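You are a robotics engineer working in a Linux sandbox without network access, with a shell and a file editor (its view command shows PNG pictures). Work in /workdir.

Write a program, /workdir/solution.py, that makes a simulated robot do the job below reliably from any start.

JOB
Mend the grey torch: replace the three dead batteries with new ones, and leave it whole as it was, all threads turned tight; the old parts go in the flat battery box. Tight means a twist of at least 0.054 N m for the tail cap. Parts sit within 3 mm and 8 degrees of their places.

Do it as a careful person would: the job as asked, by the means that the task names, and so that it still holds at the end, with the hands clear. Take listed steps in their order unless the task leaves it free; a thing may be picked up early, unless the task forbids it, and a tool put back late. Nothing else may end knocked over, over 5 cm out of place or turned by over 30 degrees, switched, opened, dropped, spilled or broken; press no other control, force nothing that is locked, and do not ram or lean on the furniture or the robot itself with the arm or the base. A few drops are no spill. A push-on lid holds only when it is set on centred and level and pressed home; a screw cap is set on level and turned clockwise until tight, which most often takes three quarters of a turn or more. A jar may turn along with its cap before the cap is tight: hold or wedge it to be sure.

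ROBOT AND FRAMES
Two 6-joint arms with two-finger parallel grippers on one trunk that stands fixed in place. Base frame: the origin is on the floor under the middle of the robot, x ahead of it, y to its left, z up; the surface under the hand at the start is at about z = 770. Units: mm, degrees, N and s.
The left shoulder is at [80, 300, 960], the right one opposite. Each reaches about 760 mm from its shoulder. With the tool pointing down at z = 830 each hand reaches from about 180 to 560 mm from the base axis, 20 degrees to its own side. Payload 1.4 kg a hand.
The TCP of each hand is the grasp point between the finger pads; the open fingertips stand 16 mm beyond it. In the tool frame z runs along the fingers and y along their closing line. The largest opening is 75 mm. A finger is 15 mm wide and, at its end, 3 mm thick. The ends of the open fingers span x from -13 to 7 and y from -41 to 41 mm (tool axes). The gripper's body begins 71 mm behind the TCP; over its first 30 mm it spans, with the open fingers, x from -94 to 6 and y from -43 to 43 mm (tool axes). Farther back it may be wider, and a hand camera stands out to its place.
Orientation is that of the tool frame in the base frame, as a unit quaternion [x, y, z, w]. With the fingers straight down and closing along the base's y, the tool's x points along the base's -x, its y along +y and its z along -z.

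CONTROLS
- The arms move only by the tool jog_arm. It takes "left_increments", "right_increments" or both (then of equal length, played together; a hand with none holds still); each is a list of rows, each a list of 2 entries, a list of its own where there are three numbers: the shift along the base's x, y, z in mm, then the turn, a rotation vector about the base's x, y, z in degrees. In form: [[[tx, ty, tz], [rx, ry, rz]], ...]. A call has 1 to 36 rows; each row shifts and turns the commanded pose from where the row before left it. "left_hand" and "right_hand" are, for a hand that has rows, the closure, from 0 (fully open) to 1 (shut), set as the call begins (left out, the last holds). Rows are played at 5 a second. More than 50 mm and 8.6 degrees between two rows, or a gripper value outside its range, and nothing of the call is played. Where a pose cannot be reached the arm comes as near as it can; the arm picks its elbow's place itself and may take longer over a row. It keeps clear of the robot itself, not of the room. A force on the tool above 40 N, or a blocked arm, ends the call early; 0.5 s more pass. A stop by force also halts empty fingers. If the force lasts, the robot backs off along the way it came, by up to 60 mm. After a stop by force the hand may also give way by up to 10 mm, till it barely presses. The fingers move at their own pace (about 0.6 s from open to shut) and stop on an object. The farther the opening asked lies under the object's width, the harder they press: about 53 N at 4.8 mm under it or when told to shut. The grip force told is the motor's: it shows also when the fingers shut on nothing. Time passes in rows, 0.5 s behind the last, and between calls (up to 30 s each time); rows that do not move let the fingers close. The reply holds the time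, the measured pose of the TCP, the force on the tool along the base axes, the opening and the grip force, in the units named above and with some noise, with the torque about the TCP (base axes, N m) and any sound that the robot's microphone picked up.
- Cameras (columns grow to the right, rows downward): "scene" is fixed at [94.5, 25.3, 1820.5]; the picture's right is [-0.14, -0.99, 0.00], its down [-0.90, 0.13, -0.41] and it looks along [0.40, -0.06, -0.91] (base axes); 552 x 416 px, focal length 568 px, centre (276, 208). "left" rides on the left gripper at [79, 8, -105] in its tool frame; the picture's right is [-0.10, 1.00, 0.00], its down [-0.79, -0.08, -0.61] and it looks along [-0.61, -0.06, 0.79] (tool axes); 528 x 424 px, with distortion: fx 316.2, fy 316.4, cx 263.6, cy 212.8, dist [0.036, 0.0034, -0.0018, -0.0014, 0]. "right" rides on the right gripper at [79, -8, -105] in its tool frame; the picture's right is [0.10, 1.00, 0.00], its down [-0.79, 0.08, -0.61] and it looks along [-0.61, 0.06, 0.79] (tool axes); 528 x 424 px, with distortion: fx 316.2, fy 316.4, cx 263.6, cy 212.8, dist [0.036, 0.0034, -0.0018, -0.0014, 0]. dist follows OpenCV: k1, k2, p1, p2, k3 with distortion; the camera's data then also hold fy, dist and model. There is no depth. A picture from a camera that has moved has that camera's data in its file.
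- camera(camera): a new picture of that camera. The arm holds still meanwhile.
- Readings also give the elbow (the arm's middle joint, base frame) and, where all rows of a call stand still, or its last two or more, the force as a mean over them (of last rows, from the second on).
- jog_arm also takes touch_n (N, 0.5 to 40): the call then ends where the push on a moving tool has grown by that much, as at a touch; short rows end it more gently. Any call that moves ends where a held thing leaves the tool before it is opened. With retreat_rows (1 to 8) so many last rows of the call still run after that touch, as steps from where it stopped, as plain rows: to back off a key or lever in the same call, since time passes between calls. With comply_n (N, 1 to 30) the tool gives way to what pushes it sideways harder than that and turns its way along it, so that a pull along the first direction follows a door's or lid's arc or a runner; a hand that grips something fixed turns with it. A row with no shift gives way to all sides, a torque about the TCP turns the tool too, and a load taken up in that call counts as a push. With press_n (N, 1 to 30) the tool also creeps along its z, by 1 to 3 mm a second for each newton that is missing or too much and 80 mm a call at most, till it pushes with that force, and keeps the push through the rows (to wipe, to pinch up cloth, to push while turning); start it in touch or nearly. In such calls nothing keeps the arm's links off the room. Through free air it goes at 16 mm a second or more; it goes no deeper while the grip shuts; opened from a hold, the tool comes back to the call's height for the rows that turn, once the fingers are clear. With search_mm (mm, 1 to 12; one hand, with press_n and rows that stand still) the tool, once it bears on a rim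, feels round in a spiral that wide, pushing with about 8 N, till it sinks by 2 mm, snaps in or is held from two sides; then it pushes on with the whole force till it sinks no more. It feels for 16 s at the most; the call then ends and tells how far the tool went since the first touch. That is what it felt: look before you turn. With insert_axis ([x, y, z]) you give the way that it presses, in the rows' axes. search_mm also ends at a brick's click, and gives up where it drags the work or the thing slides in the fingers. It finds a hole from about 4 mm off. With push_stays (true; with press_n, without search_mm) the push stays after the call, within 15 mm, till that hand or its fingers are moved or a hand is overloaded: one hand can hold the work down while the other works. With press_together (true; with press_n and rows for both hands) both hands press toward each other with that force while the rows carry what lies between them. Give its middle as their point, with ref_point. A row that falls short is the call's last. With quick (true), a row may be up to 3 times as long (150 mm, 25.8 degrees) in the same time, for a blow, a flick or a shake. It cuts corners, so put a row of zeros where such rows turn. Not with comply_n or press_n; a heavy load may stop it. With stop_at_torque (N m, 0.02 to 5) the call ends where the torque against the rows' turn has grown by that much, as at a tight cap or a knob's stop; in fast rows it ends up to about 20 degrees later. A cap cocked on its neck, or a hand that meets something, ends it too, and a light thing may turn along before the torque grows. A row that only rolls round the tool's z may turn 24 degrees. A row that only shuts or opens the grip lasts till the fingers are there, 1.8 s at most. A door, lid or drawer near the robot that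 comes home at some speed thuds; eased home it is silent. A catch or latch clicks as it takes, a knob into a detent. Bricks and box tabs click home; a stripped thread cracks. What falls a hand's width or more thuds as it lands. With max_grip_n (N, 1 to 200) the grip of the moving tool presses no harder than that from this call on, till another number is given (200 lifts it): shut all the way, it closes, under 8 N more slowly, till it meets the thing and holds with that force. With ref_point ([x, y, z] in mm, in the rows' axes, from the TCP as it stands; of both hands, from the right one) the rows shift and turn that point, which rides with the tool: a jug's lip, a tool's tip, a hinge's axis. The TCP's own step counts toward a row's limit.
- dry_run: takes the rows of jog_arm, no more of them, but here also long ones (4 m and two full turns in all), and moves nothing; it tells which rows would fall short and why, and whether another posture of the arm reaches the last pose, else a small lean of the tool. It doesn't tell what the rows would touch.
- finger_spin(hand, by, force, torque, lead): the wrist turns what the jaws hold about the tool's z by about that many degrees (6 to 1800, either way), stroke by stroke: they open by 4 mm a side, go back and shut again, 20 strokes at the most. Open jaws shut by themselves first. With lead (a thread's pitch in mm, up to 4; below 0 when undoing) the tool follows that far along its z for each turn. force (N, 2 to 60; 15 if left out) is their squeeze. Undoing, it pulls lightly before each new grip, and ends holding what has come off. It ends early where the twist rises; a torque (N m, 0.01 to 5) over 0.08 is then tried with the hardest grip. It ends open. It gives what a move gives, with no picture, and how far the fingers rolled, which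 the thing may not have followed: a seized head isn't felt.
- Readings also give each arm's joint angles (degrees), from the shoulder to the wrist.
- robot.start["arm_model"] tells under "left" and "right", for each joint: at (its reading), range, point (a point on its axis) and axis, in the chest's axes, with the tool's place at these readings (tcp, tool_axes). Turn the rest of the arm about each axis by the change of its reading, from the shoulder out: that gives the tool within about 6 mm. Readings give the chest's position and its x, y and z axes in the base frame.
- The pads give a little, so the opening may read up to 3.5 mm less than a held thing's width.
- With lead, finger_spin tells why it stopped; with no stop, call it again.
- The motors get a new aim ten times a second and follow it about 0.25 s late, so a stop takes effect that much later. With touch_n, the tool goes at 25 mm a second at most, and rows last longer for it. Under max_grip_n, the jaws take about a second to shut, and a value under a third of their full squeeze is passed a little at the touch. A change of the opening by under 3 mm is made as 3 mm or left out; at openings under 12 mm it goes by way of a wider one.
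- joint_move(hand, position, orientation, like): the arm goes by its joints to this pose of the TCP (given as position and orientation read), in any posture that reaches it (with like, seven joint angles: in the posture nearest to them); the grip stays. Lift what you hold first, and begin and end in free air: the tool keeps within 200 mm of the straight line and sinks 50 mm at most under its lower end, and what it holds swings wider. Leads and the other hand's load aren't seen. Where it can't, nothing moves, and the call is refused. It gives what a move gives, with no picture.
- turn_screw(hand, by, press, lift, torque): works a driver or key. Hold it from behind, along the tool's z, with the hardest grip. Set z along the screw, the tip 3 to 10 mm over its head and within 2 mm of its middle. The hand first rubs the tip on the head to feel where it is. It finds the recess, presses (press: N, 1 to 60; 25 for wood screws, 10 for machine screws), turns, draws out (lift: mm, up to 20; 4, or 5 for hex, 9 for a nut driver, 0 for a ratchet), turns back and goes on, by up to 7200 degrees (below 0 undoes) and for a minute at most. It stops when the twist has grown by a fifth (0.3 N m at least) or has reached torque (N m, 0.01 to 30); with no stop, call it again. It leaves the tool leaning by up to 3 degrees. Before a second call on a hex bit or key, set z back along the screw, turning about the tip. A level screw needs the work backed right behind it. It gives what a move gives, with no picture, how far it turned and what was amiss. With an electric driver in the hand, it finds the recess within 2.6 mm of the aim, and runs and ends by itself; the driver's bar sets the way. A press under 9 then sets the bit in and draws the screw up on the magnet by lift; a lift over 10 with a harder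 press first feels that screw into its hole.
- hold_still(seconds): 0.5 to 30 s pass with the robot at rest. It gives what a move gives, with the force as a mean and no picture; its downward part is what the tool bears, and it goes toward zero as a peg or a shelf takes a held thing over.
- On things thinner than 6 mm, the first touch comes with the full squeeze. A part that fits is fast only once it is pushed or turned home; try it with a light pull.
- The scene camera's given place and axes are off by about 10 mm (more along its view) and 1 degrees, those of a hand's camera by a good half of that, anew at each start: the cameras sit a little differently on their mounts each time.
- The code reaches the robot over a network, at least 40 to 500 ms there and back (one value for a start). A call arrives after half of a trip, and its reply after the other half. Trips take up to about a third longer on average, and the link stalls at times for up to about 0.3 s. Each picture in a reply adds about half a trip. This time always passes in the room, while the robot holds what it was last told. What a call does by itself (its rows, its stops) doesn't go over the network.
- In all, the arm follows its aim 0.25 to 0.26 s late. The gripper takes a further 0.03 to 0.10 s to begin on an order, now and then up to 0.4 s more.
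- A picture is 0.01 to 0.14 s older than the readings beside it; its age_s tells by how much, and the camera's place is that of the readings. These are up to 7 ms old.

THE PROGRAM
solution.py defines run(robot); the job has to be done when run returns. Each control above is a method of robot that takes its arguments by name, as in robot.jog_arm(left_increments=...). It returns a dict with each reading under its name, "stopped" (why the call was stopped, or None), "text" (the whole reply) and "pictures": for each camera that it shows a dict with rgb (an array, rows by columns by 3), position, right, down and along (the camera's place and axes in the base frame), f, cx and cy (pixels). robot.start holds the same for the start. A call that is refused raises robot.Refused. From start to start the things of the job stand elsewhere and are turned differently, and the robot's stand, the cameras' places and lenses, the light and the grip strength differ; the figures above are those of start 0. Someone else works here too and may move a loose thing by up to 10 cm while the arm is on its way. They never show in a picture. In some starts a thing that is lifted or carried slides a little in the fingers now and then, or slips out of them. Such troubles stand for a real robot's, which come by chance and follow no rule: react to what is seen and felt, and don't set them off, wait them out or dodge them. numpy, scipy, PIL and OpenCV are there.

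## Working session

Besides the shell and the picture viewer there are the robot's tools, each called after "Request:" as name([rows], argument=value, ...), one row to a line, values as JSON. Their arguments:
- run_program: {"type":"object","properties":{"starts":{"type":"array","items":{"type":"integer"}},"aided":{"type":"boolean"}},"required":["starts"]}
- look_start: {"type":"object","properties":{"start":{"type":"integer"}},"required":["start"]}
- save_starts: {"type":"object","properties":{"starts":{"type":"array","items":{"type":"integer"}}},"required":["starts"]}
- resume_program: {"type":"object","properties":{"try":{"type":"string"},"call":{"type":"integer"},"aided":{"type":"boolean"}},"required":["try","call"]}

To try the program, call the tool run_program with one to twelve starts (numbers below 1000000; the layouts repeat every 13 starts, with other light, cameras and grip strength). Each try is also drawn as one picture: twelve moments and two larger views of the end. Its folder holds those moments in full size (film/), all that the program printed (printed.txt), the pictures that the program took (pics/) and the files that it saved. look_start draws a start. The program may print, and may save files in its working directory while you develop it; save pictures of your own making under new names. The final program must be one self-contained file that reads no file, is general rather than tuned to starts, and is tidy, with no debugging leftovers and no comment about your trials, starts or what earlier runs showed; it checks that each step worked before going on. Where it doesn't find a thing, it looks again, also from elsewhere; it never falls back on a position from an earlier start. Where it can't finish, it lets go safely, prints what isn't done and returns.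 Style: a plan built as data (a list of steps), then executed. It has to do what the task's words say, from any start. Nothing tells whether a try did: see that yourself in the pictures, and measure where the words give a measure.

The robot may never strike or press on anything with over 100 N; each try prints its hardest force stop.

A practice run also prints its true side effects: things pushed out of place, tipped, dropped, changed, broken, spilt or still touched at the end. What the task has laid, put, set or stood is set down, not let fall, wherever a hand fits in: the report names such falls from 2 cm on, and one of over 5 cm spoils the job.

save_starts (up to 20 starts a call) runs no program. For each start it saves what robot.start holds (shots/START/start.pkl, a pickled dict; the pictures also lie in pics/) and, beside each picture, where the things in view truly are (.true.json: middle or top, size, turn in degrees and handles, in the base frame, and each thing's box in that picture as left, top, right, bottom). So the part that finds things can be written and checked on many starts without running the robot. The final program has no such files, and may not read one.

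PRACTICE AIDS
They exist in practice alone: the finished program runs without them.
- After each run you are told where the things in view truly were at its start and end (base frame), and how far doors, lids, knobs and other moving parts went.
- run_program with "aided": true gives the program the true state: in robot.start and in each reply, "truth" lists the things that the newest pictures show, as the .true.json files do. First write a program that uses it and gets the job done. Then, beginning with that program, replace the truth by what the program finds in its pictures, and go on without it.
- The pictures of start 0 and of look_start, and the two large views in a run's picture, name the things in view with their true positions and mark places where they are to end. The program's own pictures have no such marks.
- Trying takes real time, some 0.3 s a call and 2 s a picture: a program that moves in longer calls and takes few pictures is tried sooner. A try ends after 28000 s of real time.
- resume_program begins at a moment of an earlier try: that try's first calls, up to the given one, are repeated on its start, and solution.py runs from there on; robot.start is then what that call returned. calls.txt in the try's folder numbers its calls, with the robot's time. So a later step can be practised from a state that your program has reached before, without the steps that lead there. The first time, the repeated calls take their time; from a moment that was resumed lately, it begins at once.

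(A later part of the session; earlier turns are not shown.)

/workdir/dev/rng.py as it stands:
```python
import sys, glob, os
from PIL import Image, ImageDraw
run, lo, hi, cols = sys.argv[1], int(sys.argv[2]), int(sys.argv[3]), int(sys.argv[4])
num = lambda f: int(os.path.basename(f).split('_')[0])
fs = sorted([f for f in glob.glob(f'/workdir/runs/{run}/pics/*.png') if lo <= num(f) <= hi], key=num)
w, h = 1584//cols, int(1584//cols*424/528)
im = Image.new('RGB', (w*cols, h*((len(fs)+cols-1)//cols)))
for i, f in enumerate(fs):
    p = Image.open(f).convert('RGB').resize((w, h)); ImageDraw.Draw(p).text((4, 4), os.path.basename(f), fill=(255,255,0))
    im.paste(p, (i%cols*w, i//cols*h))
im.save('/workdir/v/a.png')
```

View /workdir/v/b.png

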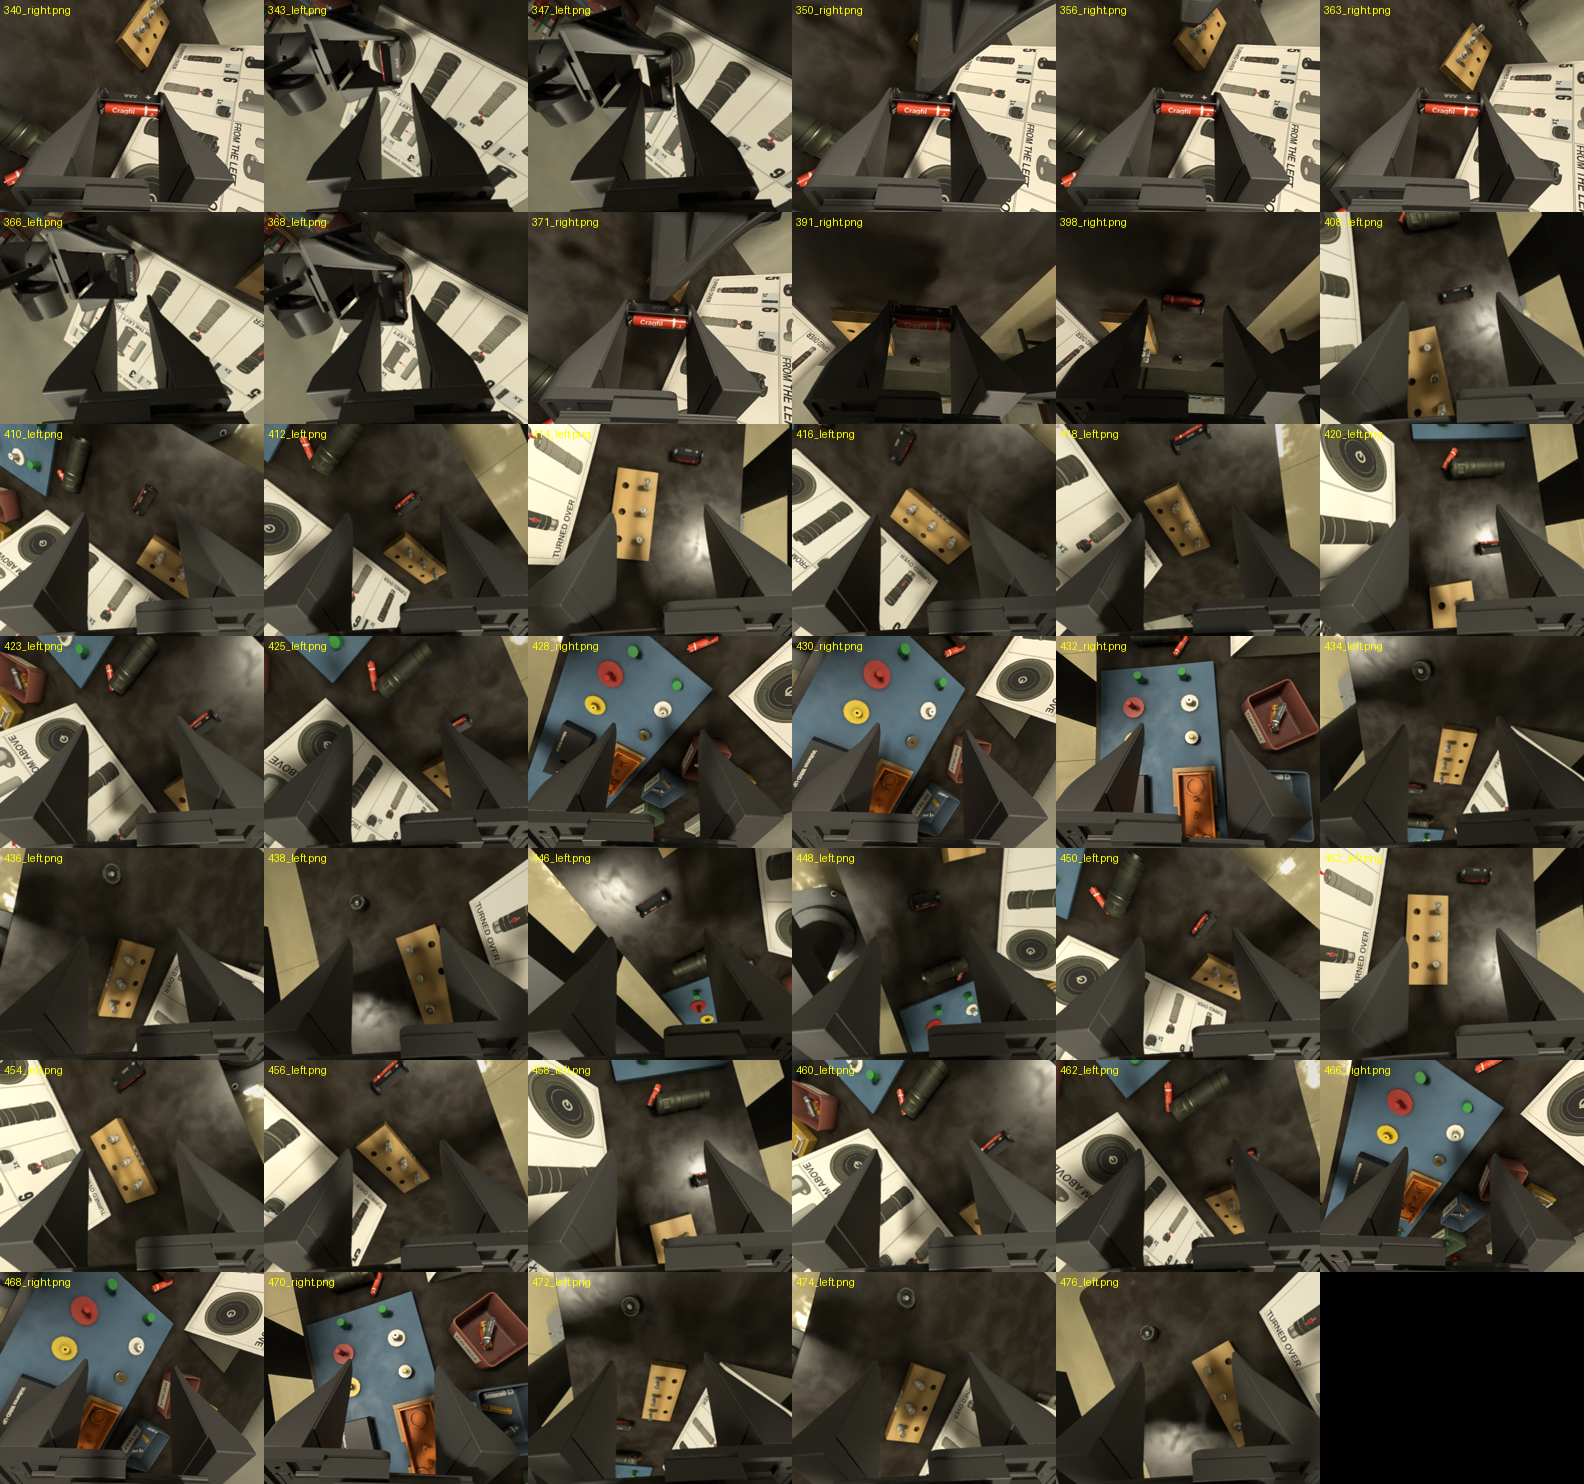

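View /workdir/v/c.png

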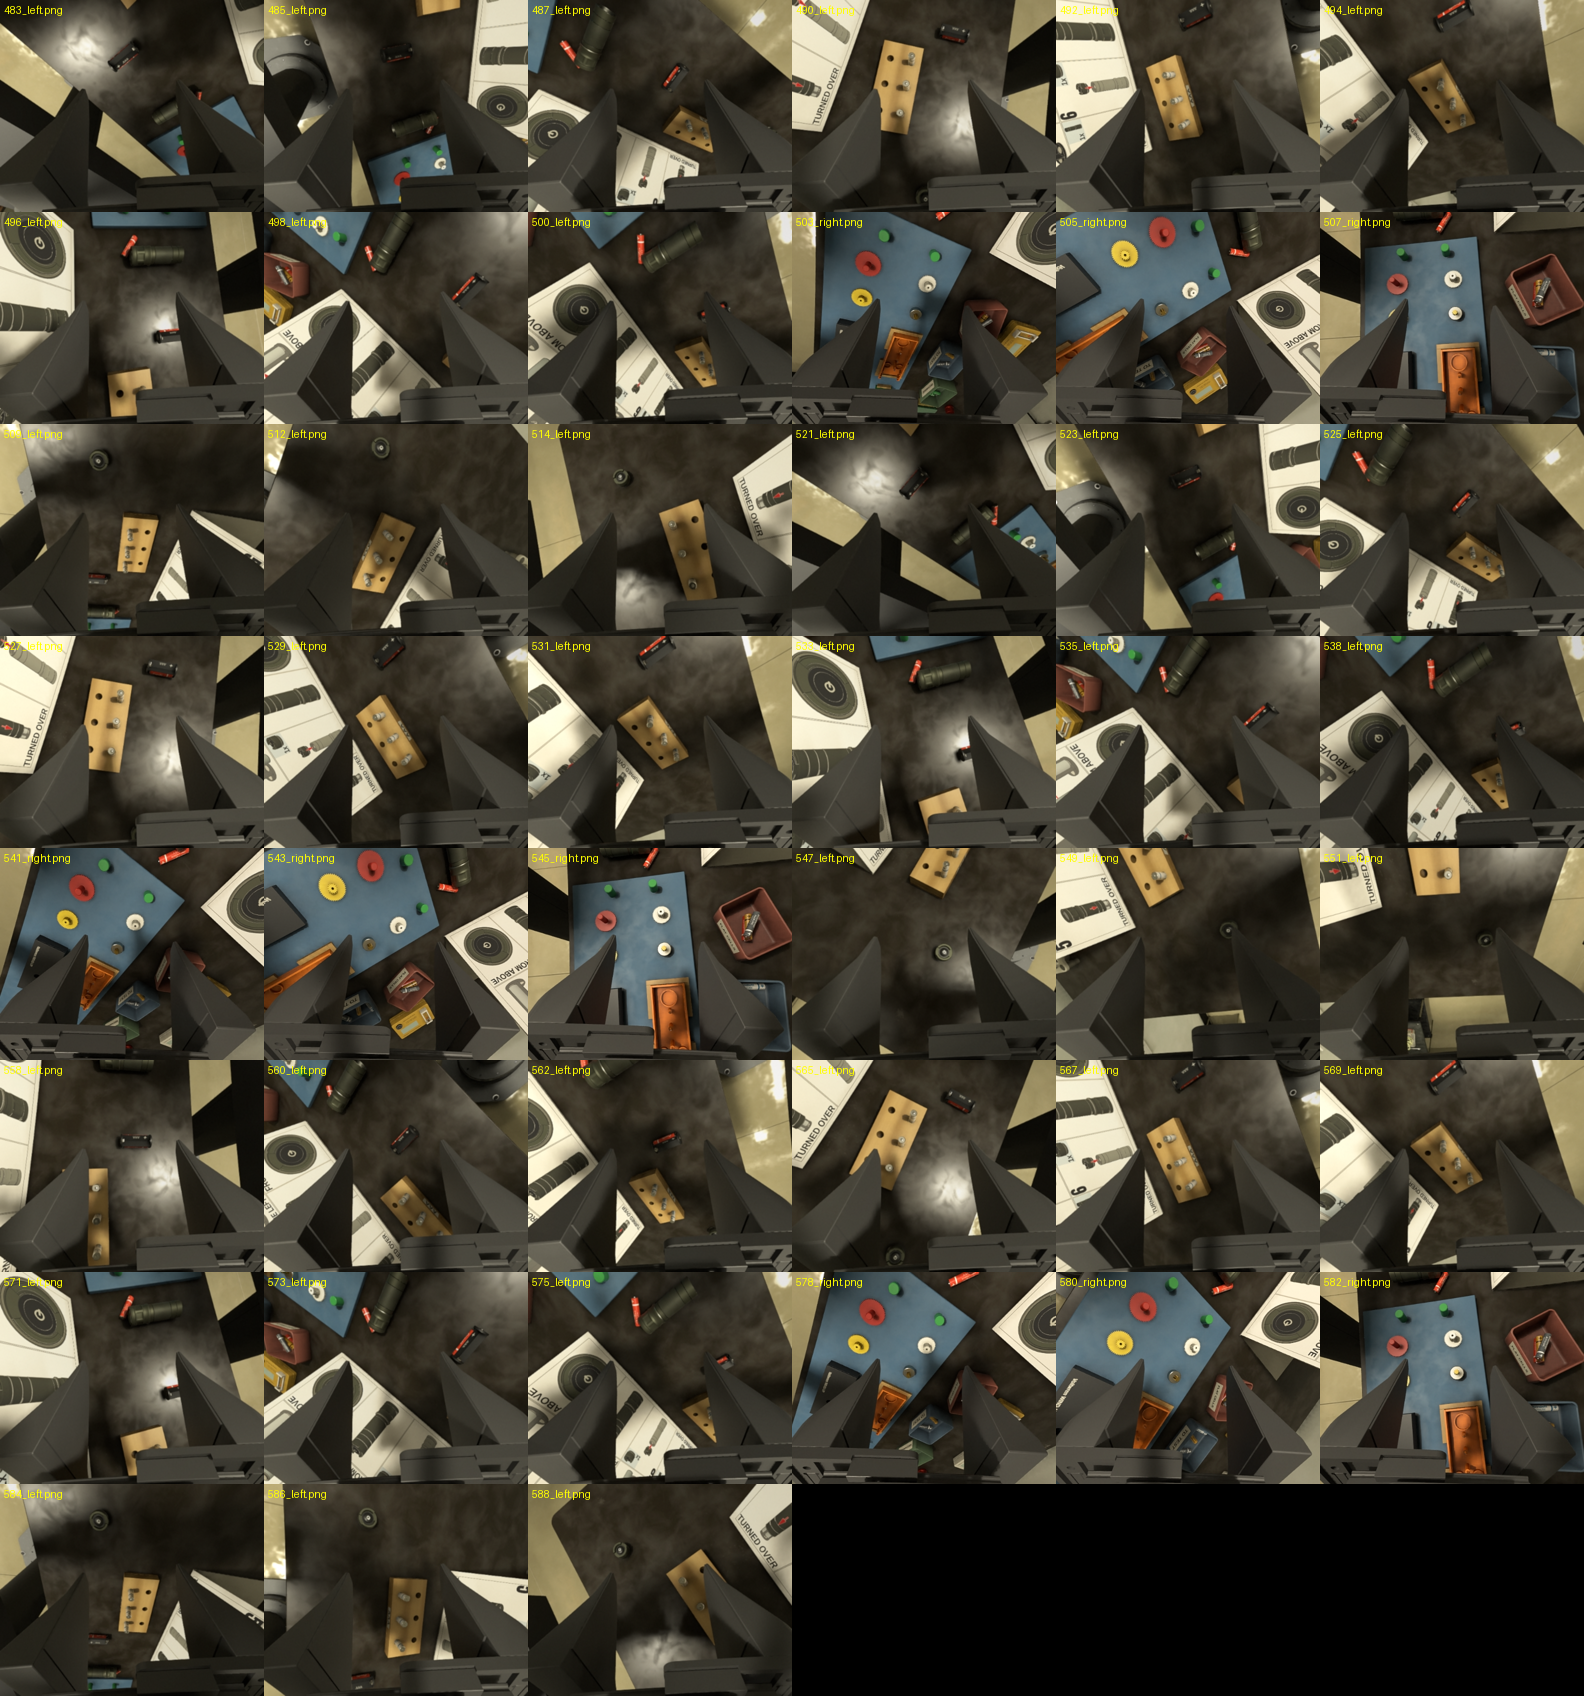

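View /workdir/v/a.png

```bash
cd /workdir; python3 dev/rng.py 061_start131 303 371 5; cp v/a.png v/b.png; python3 dev/rng.py 061_start138 1116 1200 4; grep -n "" runs/061_start131/calls.txt | sed -n 285,330p | cut -d: -f2 | tr '\n' ';'; sed -n 1,314p src/45_shapes.py
```

```text
285 535.7 s jog_arm;286 537.4 s jog_arm;287 538.6 s jog_arm;288 540.7 s jog_arm;289 541.5 s joint_move;290 542.4 s joint_move;291 543.6 s jog_arm;292 544.6 s jog_arm;293 546.8 s jog_arm;294 546.9 s camera;295 552.3 s jog_arm;296 554.0 s jog_arm;297 555.0 s jog_arm;298 556.0 s jog_arm;299 557.1 s jog_arm;300 557.2 s camera;301 559.0 s jog_arm;302 563.9 s jog_arm;303 564.0 s camera;304 565.3 s jog_arm;305 567.3 s jog_arm;306 568.3 s jog_arm;307 568.5 s camera;308 569.8 s jog_arm;309 570.8 s jog_arm;310 570.9 s camera;311 571.8 s joint_move;312 572.6 s joint_move;313 573.8 s jog_arm;314 575.0 s jog_arm;315 577.2 s jog_arm;316 577.4 s camera;317 583.2 s jog_arm;318 586.1 s jog_arm;319 587.1 s jog_arm;320 588.1 s jog_arm;321 589.2 s jog_arm;322 589.3 s camera;323 590.8 s jog_arm;324 595.5 s jog_arm;325 595.6 s camera;326 598.0 s jog_arm;327 598.1 s camera;328 599.4 s jog_arm;329 600.4 s jog_arm;330 600.5 s camera;# ---------------------------------------------------------------- shapes in pictures

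def to_fingers(points, narrow, wide):
    """About how far points of the tool frame lie from the fingers, at any opening between two."""
    x, y, z = np.moveaxis(points, -1, 0)
    outer = wide / 2 + np.maximum(6.3 - 0.175 * z, 3.5 - 0.41 * z)
    return np.max([z - TIP - 0.7, -71 - z, x - 6.5, -75 - x, 0.66 * (z - TIP) - 0.75 * (x + 7),
                   narrow / 2 - np.abs(y), np.abs(y) - outer], 0)


def finger_gap(*hands):
    """The room between the fingers of two hands, each given by its pose and two openings."""
    gaps = []
    for (tool, *widths), (other, *others) in hands, hands[::-1]:
        balls = place_balls(inv(other) @ tool, np.vstack([finger_balls(each) for each in widths]))
        gaps.append((to_fingers(balls[..., :3], *others) - balls[..., 3]).min(-1))
    return np.minimum(*gaps)


def in_hand(points, width):
    """Which points of the tool frame lie within the fingers or the gripper's body."""
    in_body = (np.abs(points - [-44, 0, -85]) < [50, 45, 22]).all(-1)
    return in_body | (to_fingers(points, width, width) < 0)


def in_the_way(points, view, shape):
    """Which points lay within the hands at the time of a view, or in loads other than shape."""
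    hidden = [in_hand(carry(inv(tool), points), width) for tool, width in view.hands]
    hidden += [other.holds(carry(inv(where), points)) for other, where in view.loads
               if other is not shape]
    return np.any(hidden, 0)


def pieces(points, outward, paint):
    """An edge cut into pieces of six points, each with its outward way and paint."""
    outward = np.broadcast_to(outward, points.shape).reshape(-1, 6, 3).mean(1)
    return [(piece, way, paint) for piece, way in zip(points.reshape(-1, 6, 3), outward)]


class Tub:
    """The shape of an open box, with its origin in the middle of its top. What lies in it is
    given as pairs of a pose and a shape."""

    def __init__(self, size, contents):
        self.size, self.contents = size, contents

    def inset(self, points):
        """How far points lie within the inner faces of the walls."""
        return (self.size[:2] / 2 - 3 - np.abs(points[..., :2])).min(-1)

    def holds(self, points):
        inside = (np.abs(self.inset(points) + 1.2) < 0.6) & (points[..., 2] < -0.6)
        for where, shape in self.contents:
            inside |= shape.holds(carry(inv(where), points))
        return inside

    def edges(self, eye):
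        rims = (0, 0.5, "red"), (0, 0.5, None), (2.3, 0.5, None), (1, self.size[2], None)
        result = []
        for side in range(0, 360, 90):
            ways = heading(side) + np.linspace(-0.75, 0.75, 48)[:, None] * heading(side + 90)
            for inset, depth, paint in rims:
                result += pieces(ways * (self.size / 2 - inset) - depth * EZ, heading(side), paint)
        for where, shape in self.contents:
            result += [(carry(where, points), where[:3, :3] @ outward, paint)
                       for points, outward, paint in shape.edges(carry(inv(where), eye))]
        return result


class Shape:
    """A thing made of rods along its z axis: (x, y, radius, lower end, upper end, paint).
    Rings (radius, height, paint) are marks on it, and fins are given by their azimuth."""

    def __init__(self, *rods, rings=(), fins=()):
        self.rods, self.rings, self.fins = rods, rings, fins
        self.radius = max(rod[2] for rod in rods)
        self.low, self.high = min(rod[3] for rod in rods), max(rod[4] for rod in rods)
        inset = min(0.7 * self.radius, (self.high - self.low) / 2)
        self.balls = grid([0], [0], np.linspace(self.low + inset, self.high - inset, 4),
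                          [self.radius])

    def holds(self, points):
        inside = np.zeros(points.shape[:-1], bool)
        for x, y, radius, low, high, _ in self.rods:
            inside |= ((norm(points[..., :2] - (x, y)) < radius - 0.2)
                       & (points[..., 2] > low + 0.1) & (points[..., 2] < high - 0.1))
        for fin in self.fins:
            local = points @ turn(EZ * fin) - FIN[0] / 2 * EX
            inside |= (np.abs(local) < FIN / 2 - 0.05).all(-1)
        return inside

    def edges(self, eye):
        """Short pieces of the outline as seen from eye: points, outward ways and paint."""
        def along(low, high):
            return np.linspace(low + 0.5, high - 0.5, 6 * round((high - low) / 7))[:, None] * EZ

        result = []
        for x, y, radius, low, high, paint in self.rods:
            middle = np.array([x, y, 0])
            facing = azimuth(eye - middle)
            half = np.degrees(np.arccos(min(1, radius / norm((eye - middle)[:2]))))
            for way in heading(facing - half), heading(facing + half):
                result += pieces(middle + radius * way + along(low, high), way, paint)
            ways = heading(facing + (np.linspace(-60, 60, 18) if radius < 6 else np.r_[0:360:5]))
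            for end, way in (low, -EZ), (high, EZ):
                result += pieces(middle + radius * ways + end * EZ, way, paint)
        for radius, height, paint in self.rings:
            ways = heading(np.r_[0:360:5 if radius > 6 else 10])
            result += pieces(radius * ways + height * EZ, ways, paint)
        for fin, side in itertools.product(self.fins, (-1, 1)):
            way = side * heading(fin + 90)
            result += pieces(FIN[0] * heading(fin) + FIN[1] / 2 * way + along(-22, 22), way, None)
        return result


class Outline:
    """A shape's visible edges in one view, and how the picture looks across each of them."""

    def __init__(self, shape, where, view, reach):
        eye = carry(inv(where), view.camera[:3, 3])
        points, outward, paints = map(np.array, zip(*shape.edges(eye)))
        ends = points[:, [0, 2, 5], None]
        sight = ends + unit(eye - ends) * np.r_[0.6:25:0.6, 25:100:2][:, None]
        hidden = shape.holds(sight) | in_the_way(carry(where, sight), view, shape)
        pixels = view.project(carry(where, points))
        seen = ~hidden.any((1, 2)) & (sample(view.free, pixels) > 0).all(1)
        self.view, self.points, pixels = view, carry(where, points[seen]), pixels[seen]
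        normals = unit(pixels[:, -1] - pixels[:, 0])[:, ::-1] * [1, -1]
        beyond = view.project(carry(where, points[seen, 2] + outward[seen])) - pixels[:, 2]
        self.normals = normals * np.where((beyond * normals).sum(1) < 0, -1, 1)[:, None]
        steps = np.arange(-4 * reach - 4, 4 * reach + 5) / 4
        across = pixels[:, :, None] + steps[:, None] * self.normals[:, None, None]
        colours = sample(np.exp(view.tone - view.ground), across).mean(1)
        level = gaussian_filter1d(colours.mean(2), 20)[:, 4:-4, None]
        drop = (colours[:, :-8] - colours[:, 8:]) / level
        contrast = norm(drop) / 0.2 + (paints[seen] == "olive")[:, None] * np.clip(
            drop @ [-25, 25, 0], 0, 1)
        for paint, weights in PAINTS.items():
            contrast = np.where((paints[seen] == paint)[:, None], np.maximum(drop @ weights, 0),
                                contrast)
        ridge = -gaussian_filter1d(drop.sum(2), 2, order=1) * 20
        self.scores = np.log1p(np.where((paints[seen] == "line")[:, None], np.maximum(ridge, 0),
                                        contrast))

    def slopes(self, about):
        """By how many pixels each piece moves for a step along and about the axes of a pose."""
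        middles = self.points.mean(1)
        nudges = np.array([about @ moved(np.eye(4), step) @ inv(about) for step in np.eye(6) / 10])
        shifts = self.view.project(carry(nudges, middles)) - self.view.project(middles)
        return 10 * (shifts * self.normals).sum(2)


def fit_shape(shape, guess, spread, views, about=None):
    """The pose near guess at which the shape's outline suits the views best.

    spread tells how far off the guess may be, along and about the axes of a pose. Returns
    the pose and by how much the edges there stand out."""
    def rate(steps):
        columns = np.float32(4 * (steps @ slopes + reach))
        rows = np.broadcast_to(np.arange(len(table), dtype=np.float32), columns.shape).copy()
        edges = cv2.remap(table, columns, rows, cv2.INTER_LINEAR).sum(1)
        return edges - 0.5 * norm(steps + total) ** 2

    spread, random = np.array(spread, float), np.random.default_rng(0)
    about = pose(guess[:3, 3]) if about is None else about
    where, total = guess, np.zeros(6)
    for reach, count, blurs in (48, 15000, (2.5, 1.6, 1)), (16, 0, (1.5, 1, 0.6, 0.3)):
        outlines = [Outline(shape, where, view, reach) for view in views]
        scores = np.vstack([outline.scores for outline in outlines])
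        if len(scores) < 6:
            return guess, 0.0
        scores -= scores.mean(1, keepdims=True)
        slopes = np.hstack([outline.slopes(about) for outline in outlines]) * spread[:, None]
        steps = np.vstack([np.zeros((100, 6)), random.normal(size=(count, 6))])
        for blur in blurs:
            table = np.float32(gaussian_filter1d(scores, 4 * blur))
            scatter = inv(slopes @ slopes.T / len(table) / (0.5 * blur) ** 2 + 5 / blur * np.eye(6))
            for _ in range(3):
                best = steps[np.argsort(-rate(steps))[:100]]
                tries = random.multivariate_normal(np.zeros(6), scatter, (20, 100)) + best
                steps = np.vstack([best, *tries])
        step = steps[np.argsort(-rate(steps))[:1 if count else 20]].mean(0)
        strength = rate(step[None])[0] / len(table)
        change = about @ moved(np.eye(4), step * spread) @ inv(about)
        where, about, total = change @ where, change @ about, total + step
    return where, strength


def plus_end(cell, view, in_slot=False):
    """Above 0 if the ring that is printed near a cell's plus end lies up the pose's z axis.
    A cell in a slot is looked at more on its bare side, where the x axis points."""
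    facing = azimuth(carry(inv(cell), view.camera[:3, 3])) * (0.7 if in_slot else 1)
    heights = np.outer([1, -1], np.arange(8, 15.5, 0.5))[..., None] + [-2.5, 0, 2.5]
    skin = 5.2 * heading(facing + np.arange(-36, 37, 6)) + heights[..., None, None] * EZ
    green = sample(view.tone[..., 1], view.project(carry(cell, skin)))
    steps = green[:, :, 1:2] - green[:, :, ::2]
    ring = np.percentile([steps.min(2), -steps.max(2)], 20, axis=-1).max((0, 2))
    print("  ring", ring)  #D
    return ring[0] - ring[1]


def wide_contact(end, view, reach):
    """How clearly the wide contact on the carrier's tail end shows, within reach of a pose."""
    square = frame(end[:3, 3], view.camera[:3, 3] - end[:3, 3], view.camera[:3, 0])
    middles = carry(square, grid(*[np.arange(-reach, reach + 0.1, 0.25)] * 2, [0]))
    ways = heading(np.r_[0:360:15]) @ end[:3, :3].T
    rings = [sample(view.tone[..., 0], view.project(middles[:, None] + radius * ways))
             for radius in (8.5, 6.3, 3.7, 1.5)]
    outside, rim, inside = np.diff(rings, axis=0)
    return np.percentile(rim - np.abs(outside) - np.abs(inside), 25, axis=1).max()


def cross_section(shape, turns, distance):
    """What an eye out on the x axis sees across the carrier, for each of its turns: 0 for
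    nothing, 1 to 3 for the fins, less a half for their rims, 4 for red and 5 for white."""
    parts = [(1.07 * (x + 1j * y), 4.8, 4 + (paint == "white"))
             for x, y, _, _, _, paint in shape.rods if paint]
    parts += [(out * np.exp(1j * np.radians(fin)), 0.55, number - 0.5 * (out == 11))
              for number, fin in enumerate(shape.fins, 1) for out in np.arange(0.5, 11.1, 0.5)]
    centres, radii, labels = map(np.array, zip(*parts))
    rays = np.exp(1j * np.arctan2(np.arange(-14, 14.1, 0.25), -distance))
    seen = (centres * np.exp(1j * np.radians(turns))[:, None, None] - distance) / rays[:, None]
    chords = radii ** 2 - seen.imag ** 2
    depths = np.where(chords > 0, seen.real - np.sqrt(np.abs(chords)), np.inf)
    return np.where(np.isfinite(depths.min(-1)), labels[depths.argmin(-1)], 0)


def stripes(shape, where, view):
    """The tones along the y axis of a pose, each taken over a stretch of its z axis."""
    points = carry(where, grid([0], np.arange(-20, 20.1, 0.25), np.linspace(-17, 17, 24)))
    sight = points + unit(view.camera[:3, 3] - points) * np.r_[2:25, 25:100:3][:, None, None]
    tones = view.values(view.tone - view.ground, points)
    tones[in_the_way(sight, view, shape).any(0)] = np.nan
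    tones = tones.reshape(-1, 24, 3).swapaxes(0, 1)
    return np.where(np.isfinite(tones).sum(0) < 4, np.nan, consensus(tones))


def match_stripes(labels, tones):
    """How likely the tones are for each cross section and each shift of it, as logarithms."""
    def change(values):
        return np.diff(np.float64(values), axis=1, append=0)

    cell, fin, outer = labels > 3, (labels > 0) & (labels < 4), np.abs(change(labels > 0))
    at_side = cv2.dilate(outer, np.ones((1, 7))) > 0
    crease = fin & (change(fin) == 0) & (change(np.ceil(labels)) != 0)
    (red, green, blue), step = tones.T, np.roll(tones, -3, 0) - np.roll(tones, 2, 0)
    rise, edge = np.arcsinh(step[:, 0] / 0.25), np.arcsinh(norm(step) / 0.15)
    line = np.arcsinh((np.roll(blue, 4) + np.roll(blue, -4) - 2 * blue) / 0.3)
    redness, light = np.clip((red - green) / 0.6, 0, 1), np.clip(blue, -1, 1.5)
    shade = np.clip(red - np.percentile(np.nan_to_num(red[32:-32], nan=-2), 92), -2, 0.2)
    clues = [(change(cell) * ~at_side, 1.28 * rise),
             (np.abs(change(cell)) * ~at_side, 0 * red - 1.29),
             (change(cell) * at_side, 0.48 * rise),
             (change(labels == 4), 0.41 * np.arcsinh(step @ [5, -5, 0])),
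             (outer, 1.83 * edge),
             (crease, 0.55 * edge - 0.8),
             (labels == 4, 0.21 * redness + 0.052 * shade - 0.137),
             (labels == 5, 0.042 * shade - 0.15 * np.maximum(redness - 0.4, 0)),
             (fin, 0.036 * edge - 0.083 * redness - 0.053 * light - 0.061),
             ((labels % 1 > 0) & ~at_side, -0.185 * line)]
    return sum(where @ sliding_window_view(np.nan_to_num(worth), labels.shape[1]).T
               for where, worth in clues)


def fit_turn(shape, guess, doubt, view, any_slot=False):
    """By how much the carrier is turned about its axis from a guess that has some doubt, and
    that may have mistaken one slot for another. Returns that turn, the doubt that is left, and
    the shift across the line of sight."""
    square = frame(guess[:3, 3], guess[:3, 2], view.camera[:3, 3] - guess[:3, 3])
    tones = max((stripes(shape, square @ spin(slope * EX), view) for slope in range(-6, 7, 2)),
                key=lambda tones: np.nansum((tones[5:] - tones[:-5]) ** 2))
    turns, shifts = np.arange(-180, 180, 2.5), np.arange(-6, 6.1, 0.25)
    labels = cross_section(shape, turns + azimuth((inv(square) @ guess)[:3, 0]),
                           carry(inv(square), view.camera[:3, 3])[0])
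    surprise = (turns / doubt) ** 2
    if any_slot:
        surprise = np.minimum(surprise, (wrap(turns, 120) / doubt) ** 2 + 5)
    odds = match_stripes(labels, tones) - ((shifts / 2.5) ** 2 + surprise[:, None]) / 2
    odds = np.exp(odds - odds.max())
    best = odds.sum(1).argmax()
    doubt = np.sqrt(np.average(wrap(turns - turns[best], 120) ** 2, weights=odds.sum(1)))
    return turns[best], doubt, shifts[odds[best].argmax()] * square[:3, 1]


PAINTS = {"red": [6.0, -3, -3], "white": [0.0, 2, 6], "on wood": [-4.5, 0, 8]}
FIN = np.array([11.5, 1.0, 49])
SLOTS = (0, 120, 240)
SEAT = 6.6
SPRUNG = 1.7                               # by how much its spring shifts a cell toward plus
PLUS_FACE = frame(21.3 * EZ, EX, EZ)       # on a cell
CARRIER_END = 26.2
FRONT_RIM = pose([12, 0, -CARRIER_END])    # on the carrier
MOUTH = 38.0                               # from the middle of the torch to its open end
SPIGOT = np.array([12.5, 0, -3.8])         # a point on the lip of the cap's threaded ring
BARREL = [(0, 0, 16, -54, -21, "olive"), (0, 0, 14.1, -21, MOUTH, "olive")]
GROOVES = [(15.3, -20.5, "line"), (14.1, -14, "line"), (14.1, 17, "line"), (14.1, 27.2, "line")]
BODY_SHAPE = Shape(*BARREL, rings=GROOVES + [(12.4, MOUTH, None)])
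TORCH_SHAPE = Shape(BARREL[0], (0, 0, 14.1, -21, 52.5, "olive"), rings=GROOVES + [
    (14.1, 37.3, "line"), (10.5, 52.5, None), (2.8, 52.5, "white")])
CAP_SHAPE = Shape((0, 0, 14.1, 0, 14.5, "olive"), (0, 0, SPIGOT[0], SPIGOT[2], 0, None),
                  rings=[(10.5, 14.5, None), (2.8, 14.5, "white")])
DEAD_SHAPE = Shape((0, 0, 5.2, -22, 21.3, "red"))
FRESH_SHAPE = Shape((0, 0, 5.2, -22, 21.3, "white"), rings=[(5.1, 21.3, None), (5.2, 11.8, "line")])
RACKED_SHAPE = Shape((0, 0, 5.2, -6, 21.3, None), rings=FRESH_SHAPE.rings)
FILLED_HOLE = Shape((0, 0, 5.2, -6, 21.3, "on wood"))


def carrier_shape(paints):
    discs = [(0, 0, 12, -CARRIER_END, -24.2, None), (0, 0, 12, 24.2, CARRIER_END, None)]
    cells = [(*SEAT * heading(slot)[:2], 5.2, -21.5, 21.5, paint)
             for slot, paint in zip(SLOTS, paints) if paint]
    return Shape(*discs, *cells, fins=[slot + 60 for slot in SLOTS])
```

View /workdir/v/b.png

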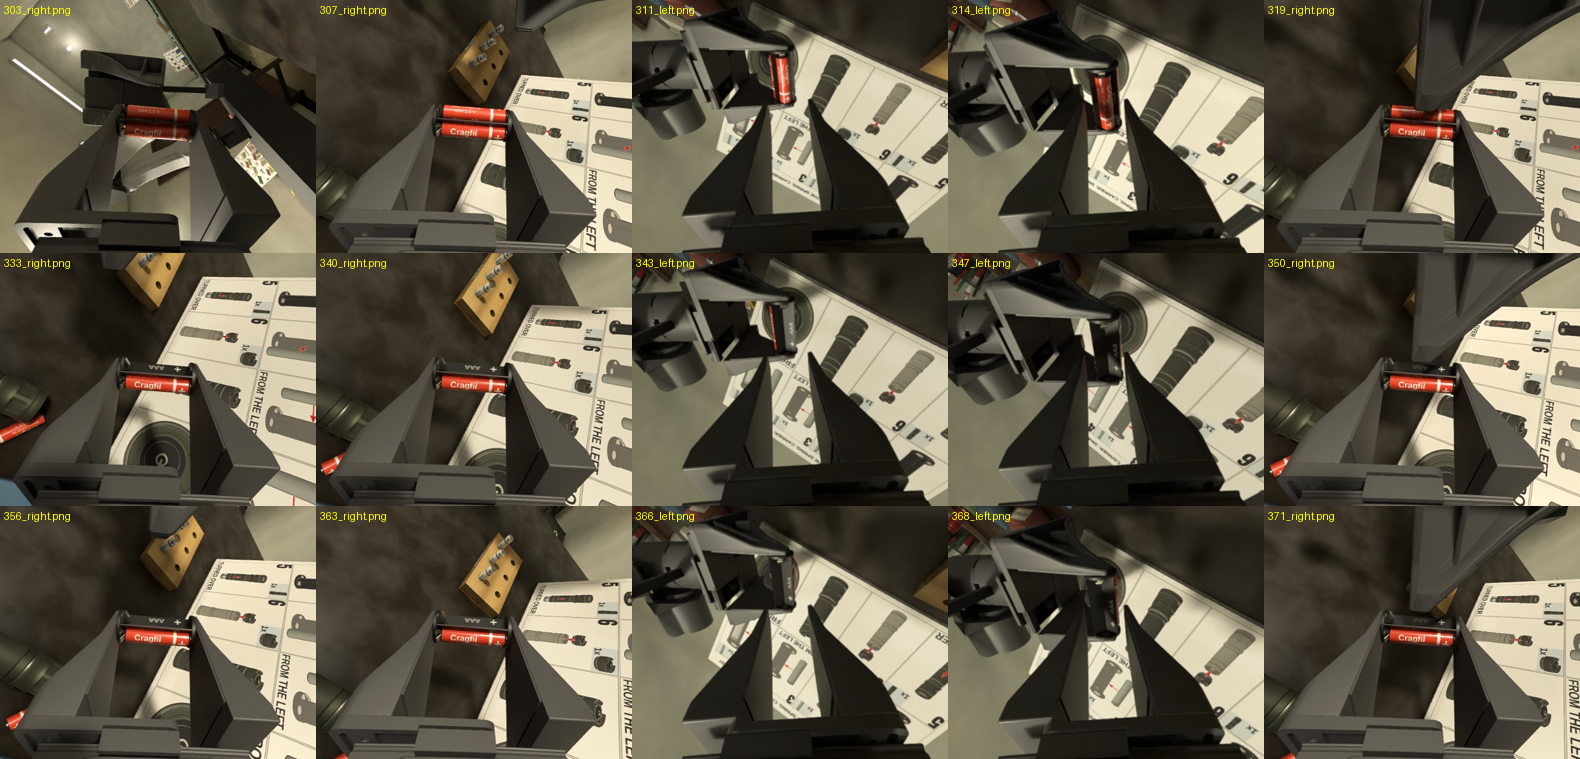

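View /workdir/v/a.png

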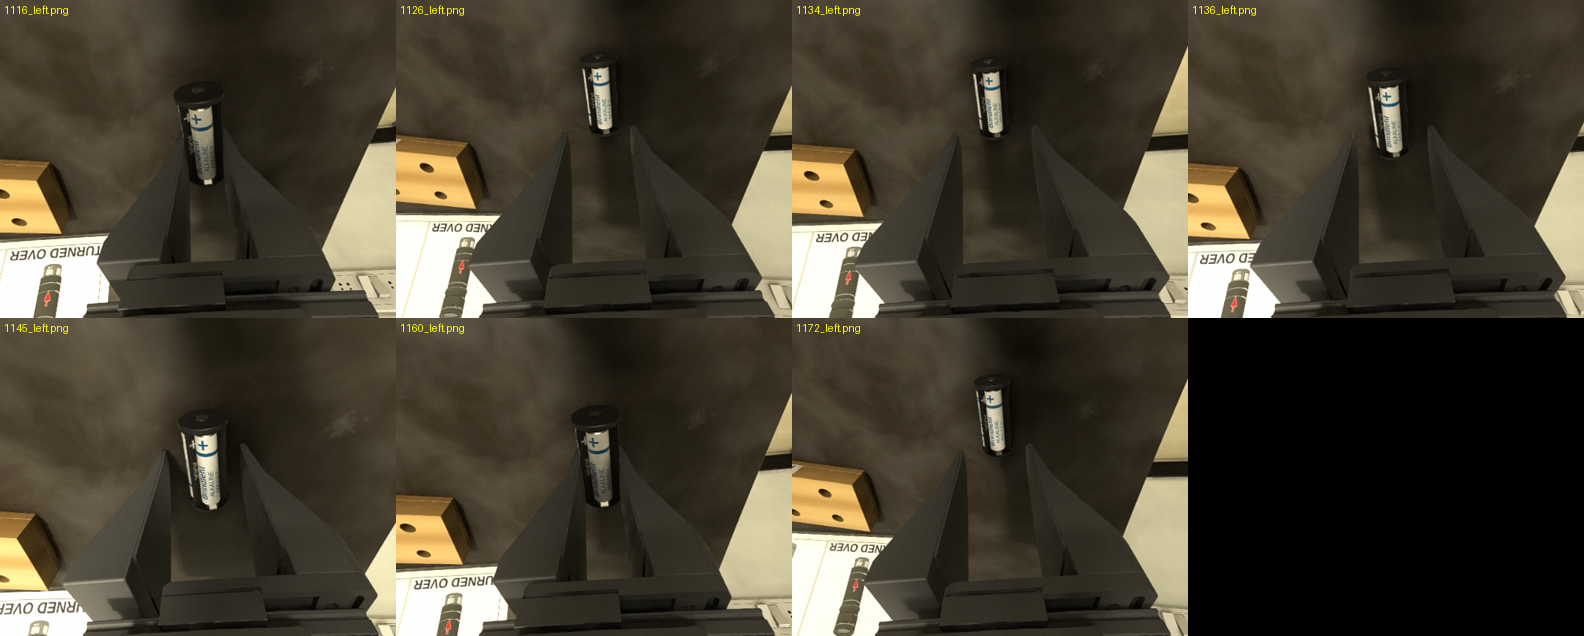

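```bash
cd /workdir; python3 dev/rng.py 061_start138 1025 1102 5; python3 dev/t110.py 061_start138 1025 1102 | cut -c1-150; grep -n "def back_off" -A12 src/20_arm.py; grep -n "class Room" -A182 src/50_room.py | grep -n "def distance" -A32
```

```text
limits [[-148.  -88.    2.  -88.    2. -118.]
 [ 173.  118.  175.   88.  178.  118.]]
1025 left tcp [302.1 366.9 821.3] tip [303.  366.1 805.3] z [   5.   -5. -100.] y [  1. 100.  -5.] q [-15.2  13.8 127.2  36.7  86.3 -15.8] margin 47.8
1038 left tcp [305.5 367.5 841.2] tip [306.3 366.7 825.3] z [   5.   -5. -100.] y [  2. 100.  -5.] q [-15.   11.9 124.1  41.8  86.5 -16. ] margin 46.2
1046 left tcp [307.3 372.6 842.6] tip [308.1 371.2 826.7] z [   5.   -8. -100.] y [  2. 100.  -8.] q [-16.9  13.  122.5  43.1  84.6 -18. ] margin 44.9
1049 left tcp [306.  371.4 815.4] tip [306.9 370.1 799.5] z [   5.   -8. -100.] y [  2. 100.  -8.] q [-16.7  16.2 125.8  36.5  84.7 -17.5] margin 49.2
1057 left tcp [304.1 370.8 785.6] tip [304.8 369.5 769.7] z [   5.   -8. -100.] y [  2. 100.  -8.] q [-16.7  20.8 128.3  29.7  84.6 -17.6] margin 46.7
1071 left tcp [329.8 372.4 823.6] tip [331.  371.6 807.6] z [   7.   -5. -100.] y [  2. 100.  -4.] q [-14.8  17.8 121.   37.7  86.4 -15.5] margin 50.3
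1086 left tcp [324.4 380.1 841.1] tip [325.2 377.3 825.3] z [  5. -17. -98.] y [  3.  98. -17.] q [-19.8  18.6 116.   46.4  79.6 -21.2] margin 41.6
1094 left tcp [325.8 372.1 839.7] tip [326.5 370.8 823.8] z [   4.   -8. -100.] y [  3. 100.  -8.] q [-15.5  16.8 118.3  43.6  85.  -17.1] margin 44.4
1097 left tcp [327.7 374.1 816.6] tip [328.4 372.8 800.6] z [   5.   -8. -100.] y [  3. 100.  -8.] q [-15.8  20.  120.2  38.4  85.  -17.3] margin 49.6
1102 left tcp [325.4 371.8 786.1] tip [326.1 370.6 770.2] z [   5.   -8. -100.] y [  3. 100.  -8.] q [-15.6  24.1 123.   31.5  85.  -16.8] margin 52.0
293:    def back_off(self, distance):
294-        """Draw the hand straight back, as far as the joints allow."""
295-        path = self.inverse(back(self.at, np.linspace(0, distance, distance // 8 + 2)))
296-        self.follow(path[np.minimum.accumulate(self.margin(path)) > -3][1:], 2)
297-
298-    def jaws(self, width, force=200):
299-        """Open the fingers to a width, or shut them with a force. Returns the opening."""
300-        self.play([], 2, max_grip_n=force, **{self.side + "_hand": 1 - width / 75})
301-        return self.width
302-
303-    def look(self):
304-        picture = self.call("camera", camera=self.side)["pictures"][self.side]
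305-        return View(picture, self)
54:153-    def distance(self, points):
55-154-        """How far points are from everything but the table top."""
56-155-        beside = sample(self.clutter, ((points - MAP[0, 0]) / MAP_STEP)[..., 1::-1])
57-156-        above = points[..., 2] - self.top - CLUTTER_HEIGHT
58-157-        gaps = [np.where(beside > 0, np.hypot(beside, np.maximum(above, 0)), above),
59-158-                box_distance(self.card, CARD, points),
60-159-                box_distance(pose([0, 0, 850]), [296, 900, 156], points)]
61-160-        gaps += [box_distance(back(where, size[2] / 2), size, points)
62-161-                 for where, size in ((self.stand, STAND), (self.box, BOX)) if where is not None]
63-162-        return np.min(gaps, 0)
64-163-
65-164-    def on_table(self, points):
66-165-        """Which points lie over the table, and neither behind the card nor over the box."""
67-166-        spots = points * [1, 1, 0] + self.top * EZ
68-167-        across, behind, _ = np.moveaxis(carry(inv(self.card), spots), -1, 0)
69-168-        over_box = self.box is not None and BOX_SHAPE.inset(carry(inv(self.box), spots)) > -3
70-169-        return (((np.abs(across) > CARD[0] / 2) | (behind < -CARD[1] / 2))
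71-170-                & (spots[..., 0] > self.edge) & np.logical_not(over_box))
72-171-
73-172-    def leeway(self, points):
74-173-        """How much bare table there is around the spots under some points."""
75-174-        spots = points * [1, 1, 0] + (self.top + 5) * EZ
76-175-        return np.minimum(self.distance(spots), spots[..., 0] - self.edge)
77-176-
78-177-    def peril(self, points):
79-178-        """A cost for holding something high up, or not over bare table."""
80-179-        return (np.maximum(60 - self.leeway(points), 0) / 50 + (points[..., 2] - self.top) / 100
81-180-                + np.maximum(self.edge + 90 - points[..., 0], 0) / 50)
82-181-
83-182-
```

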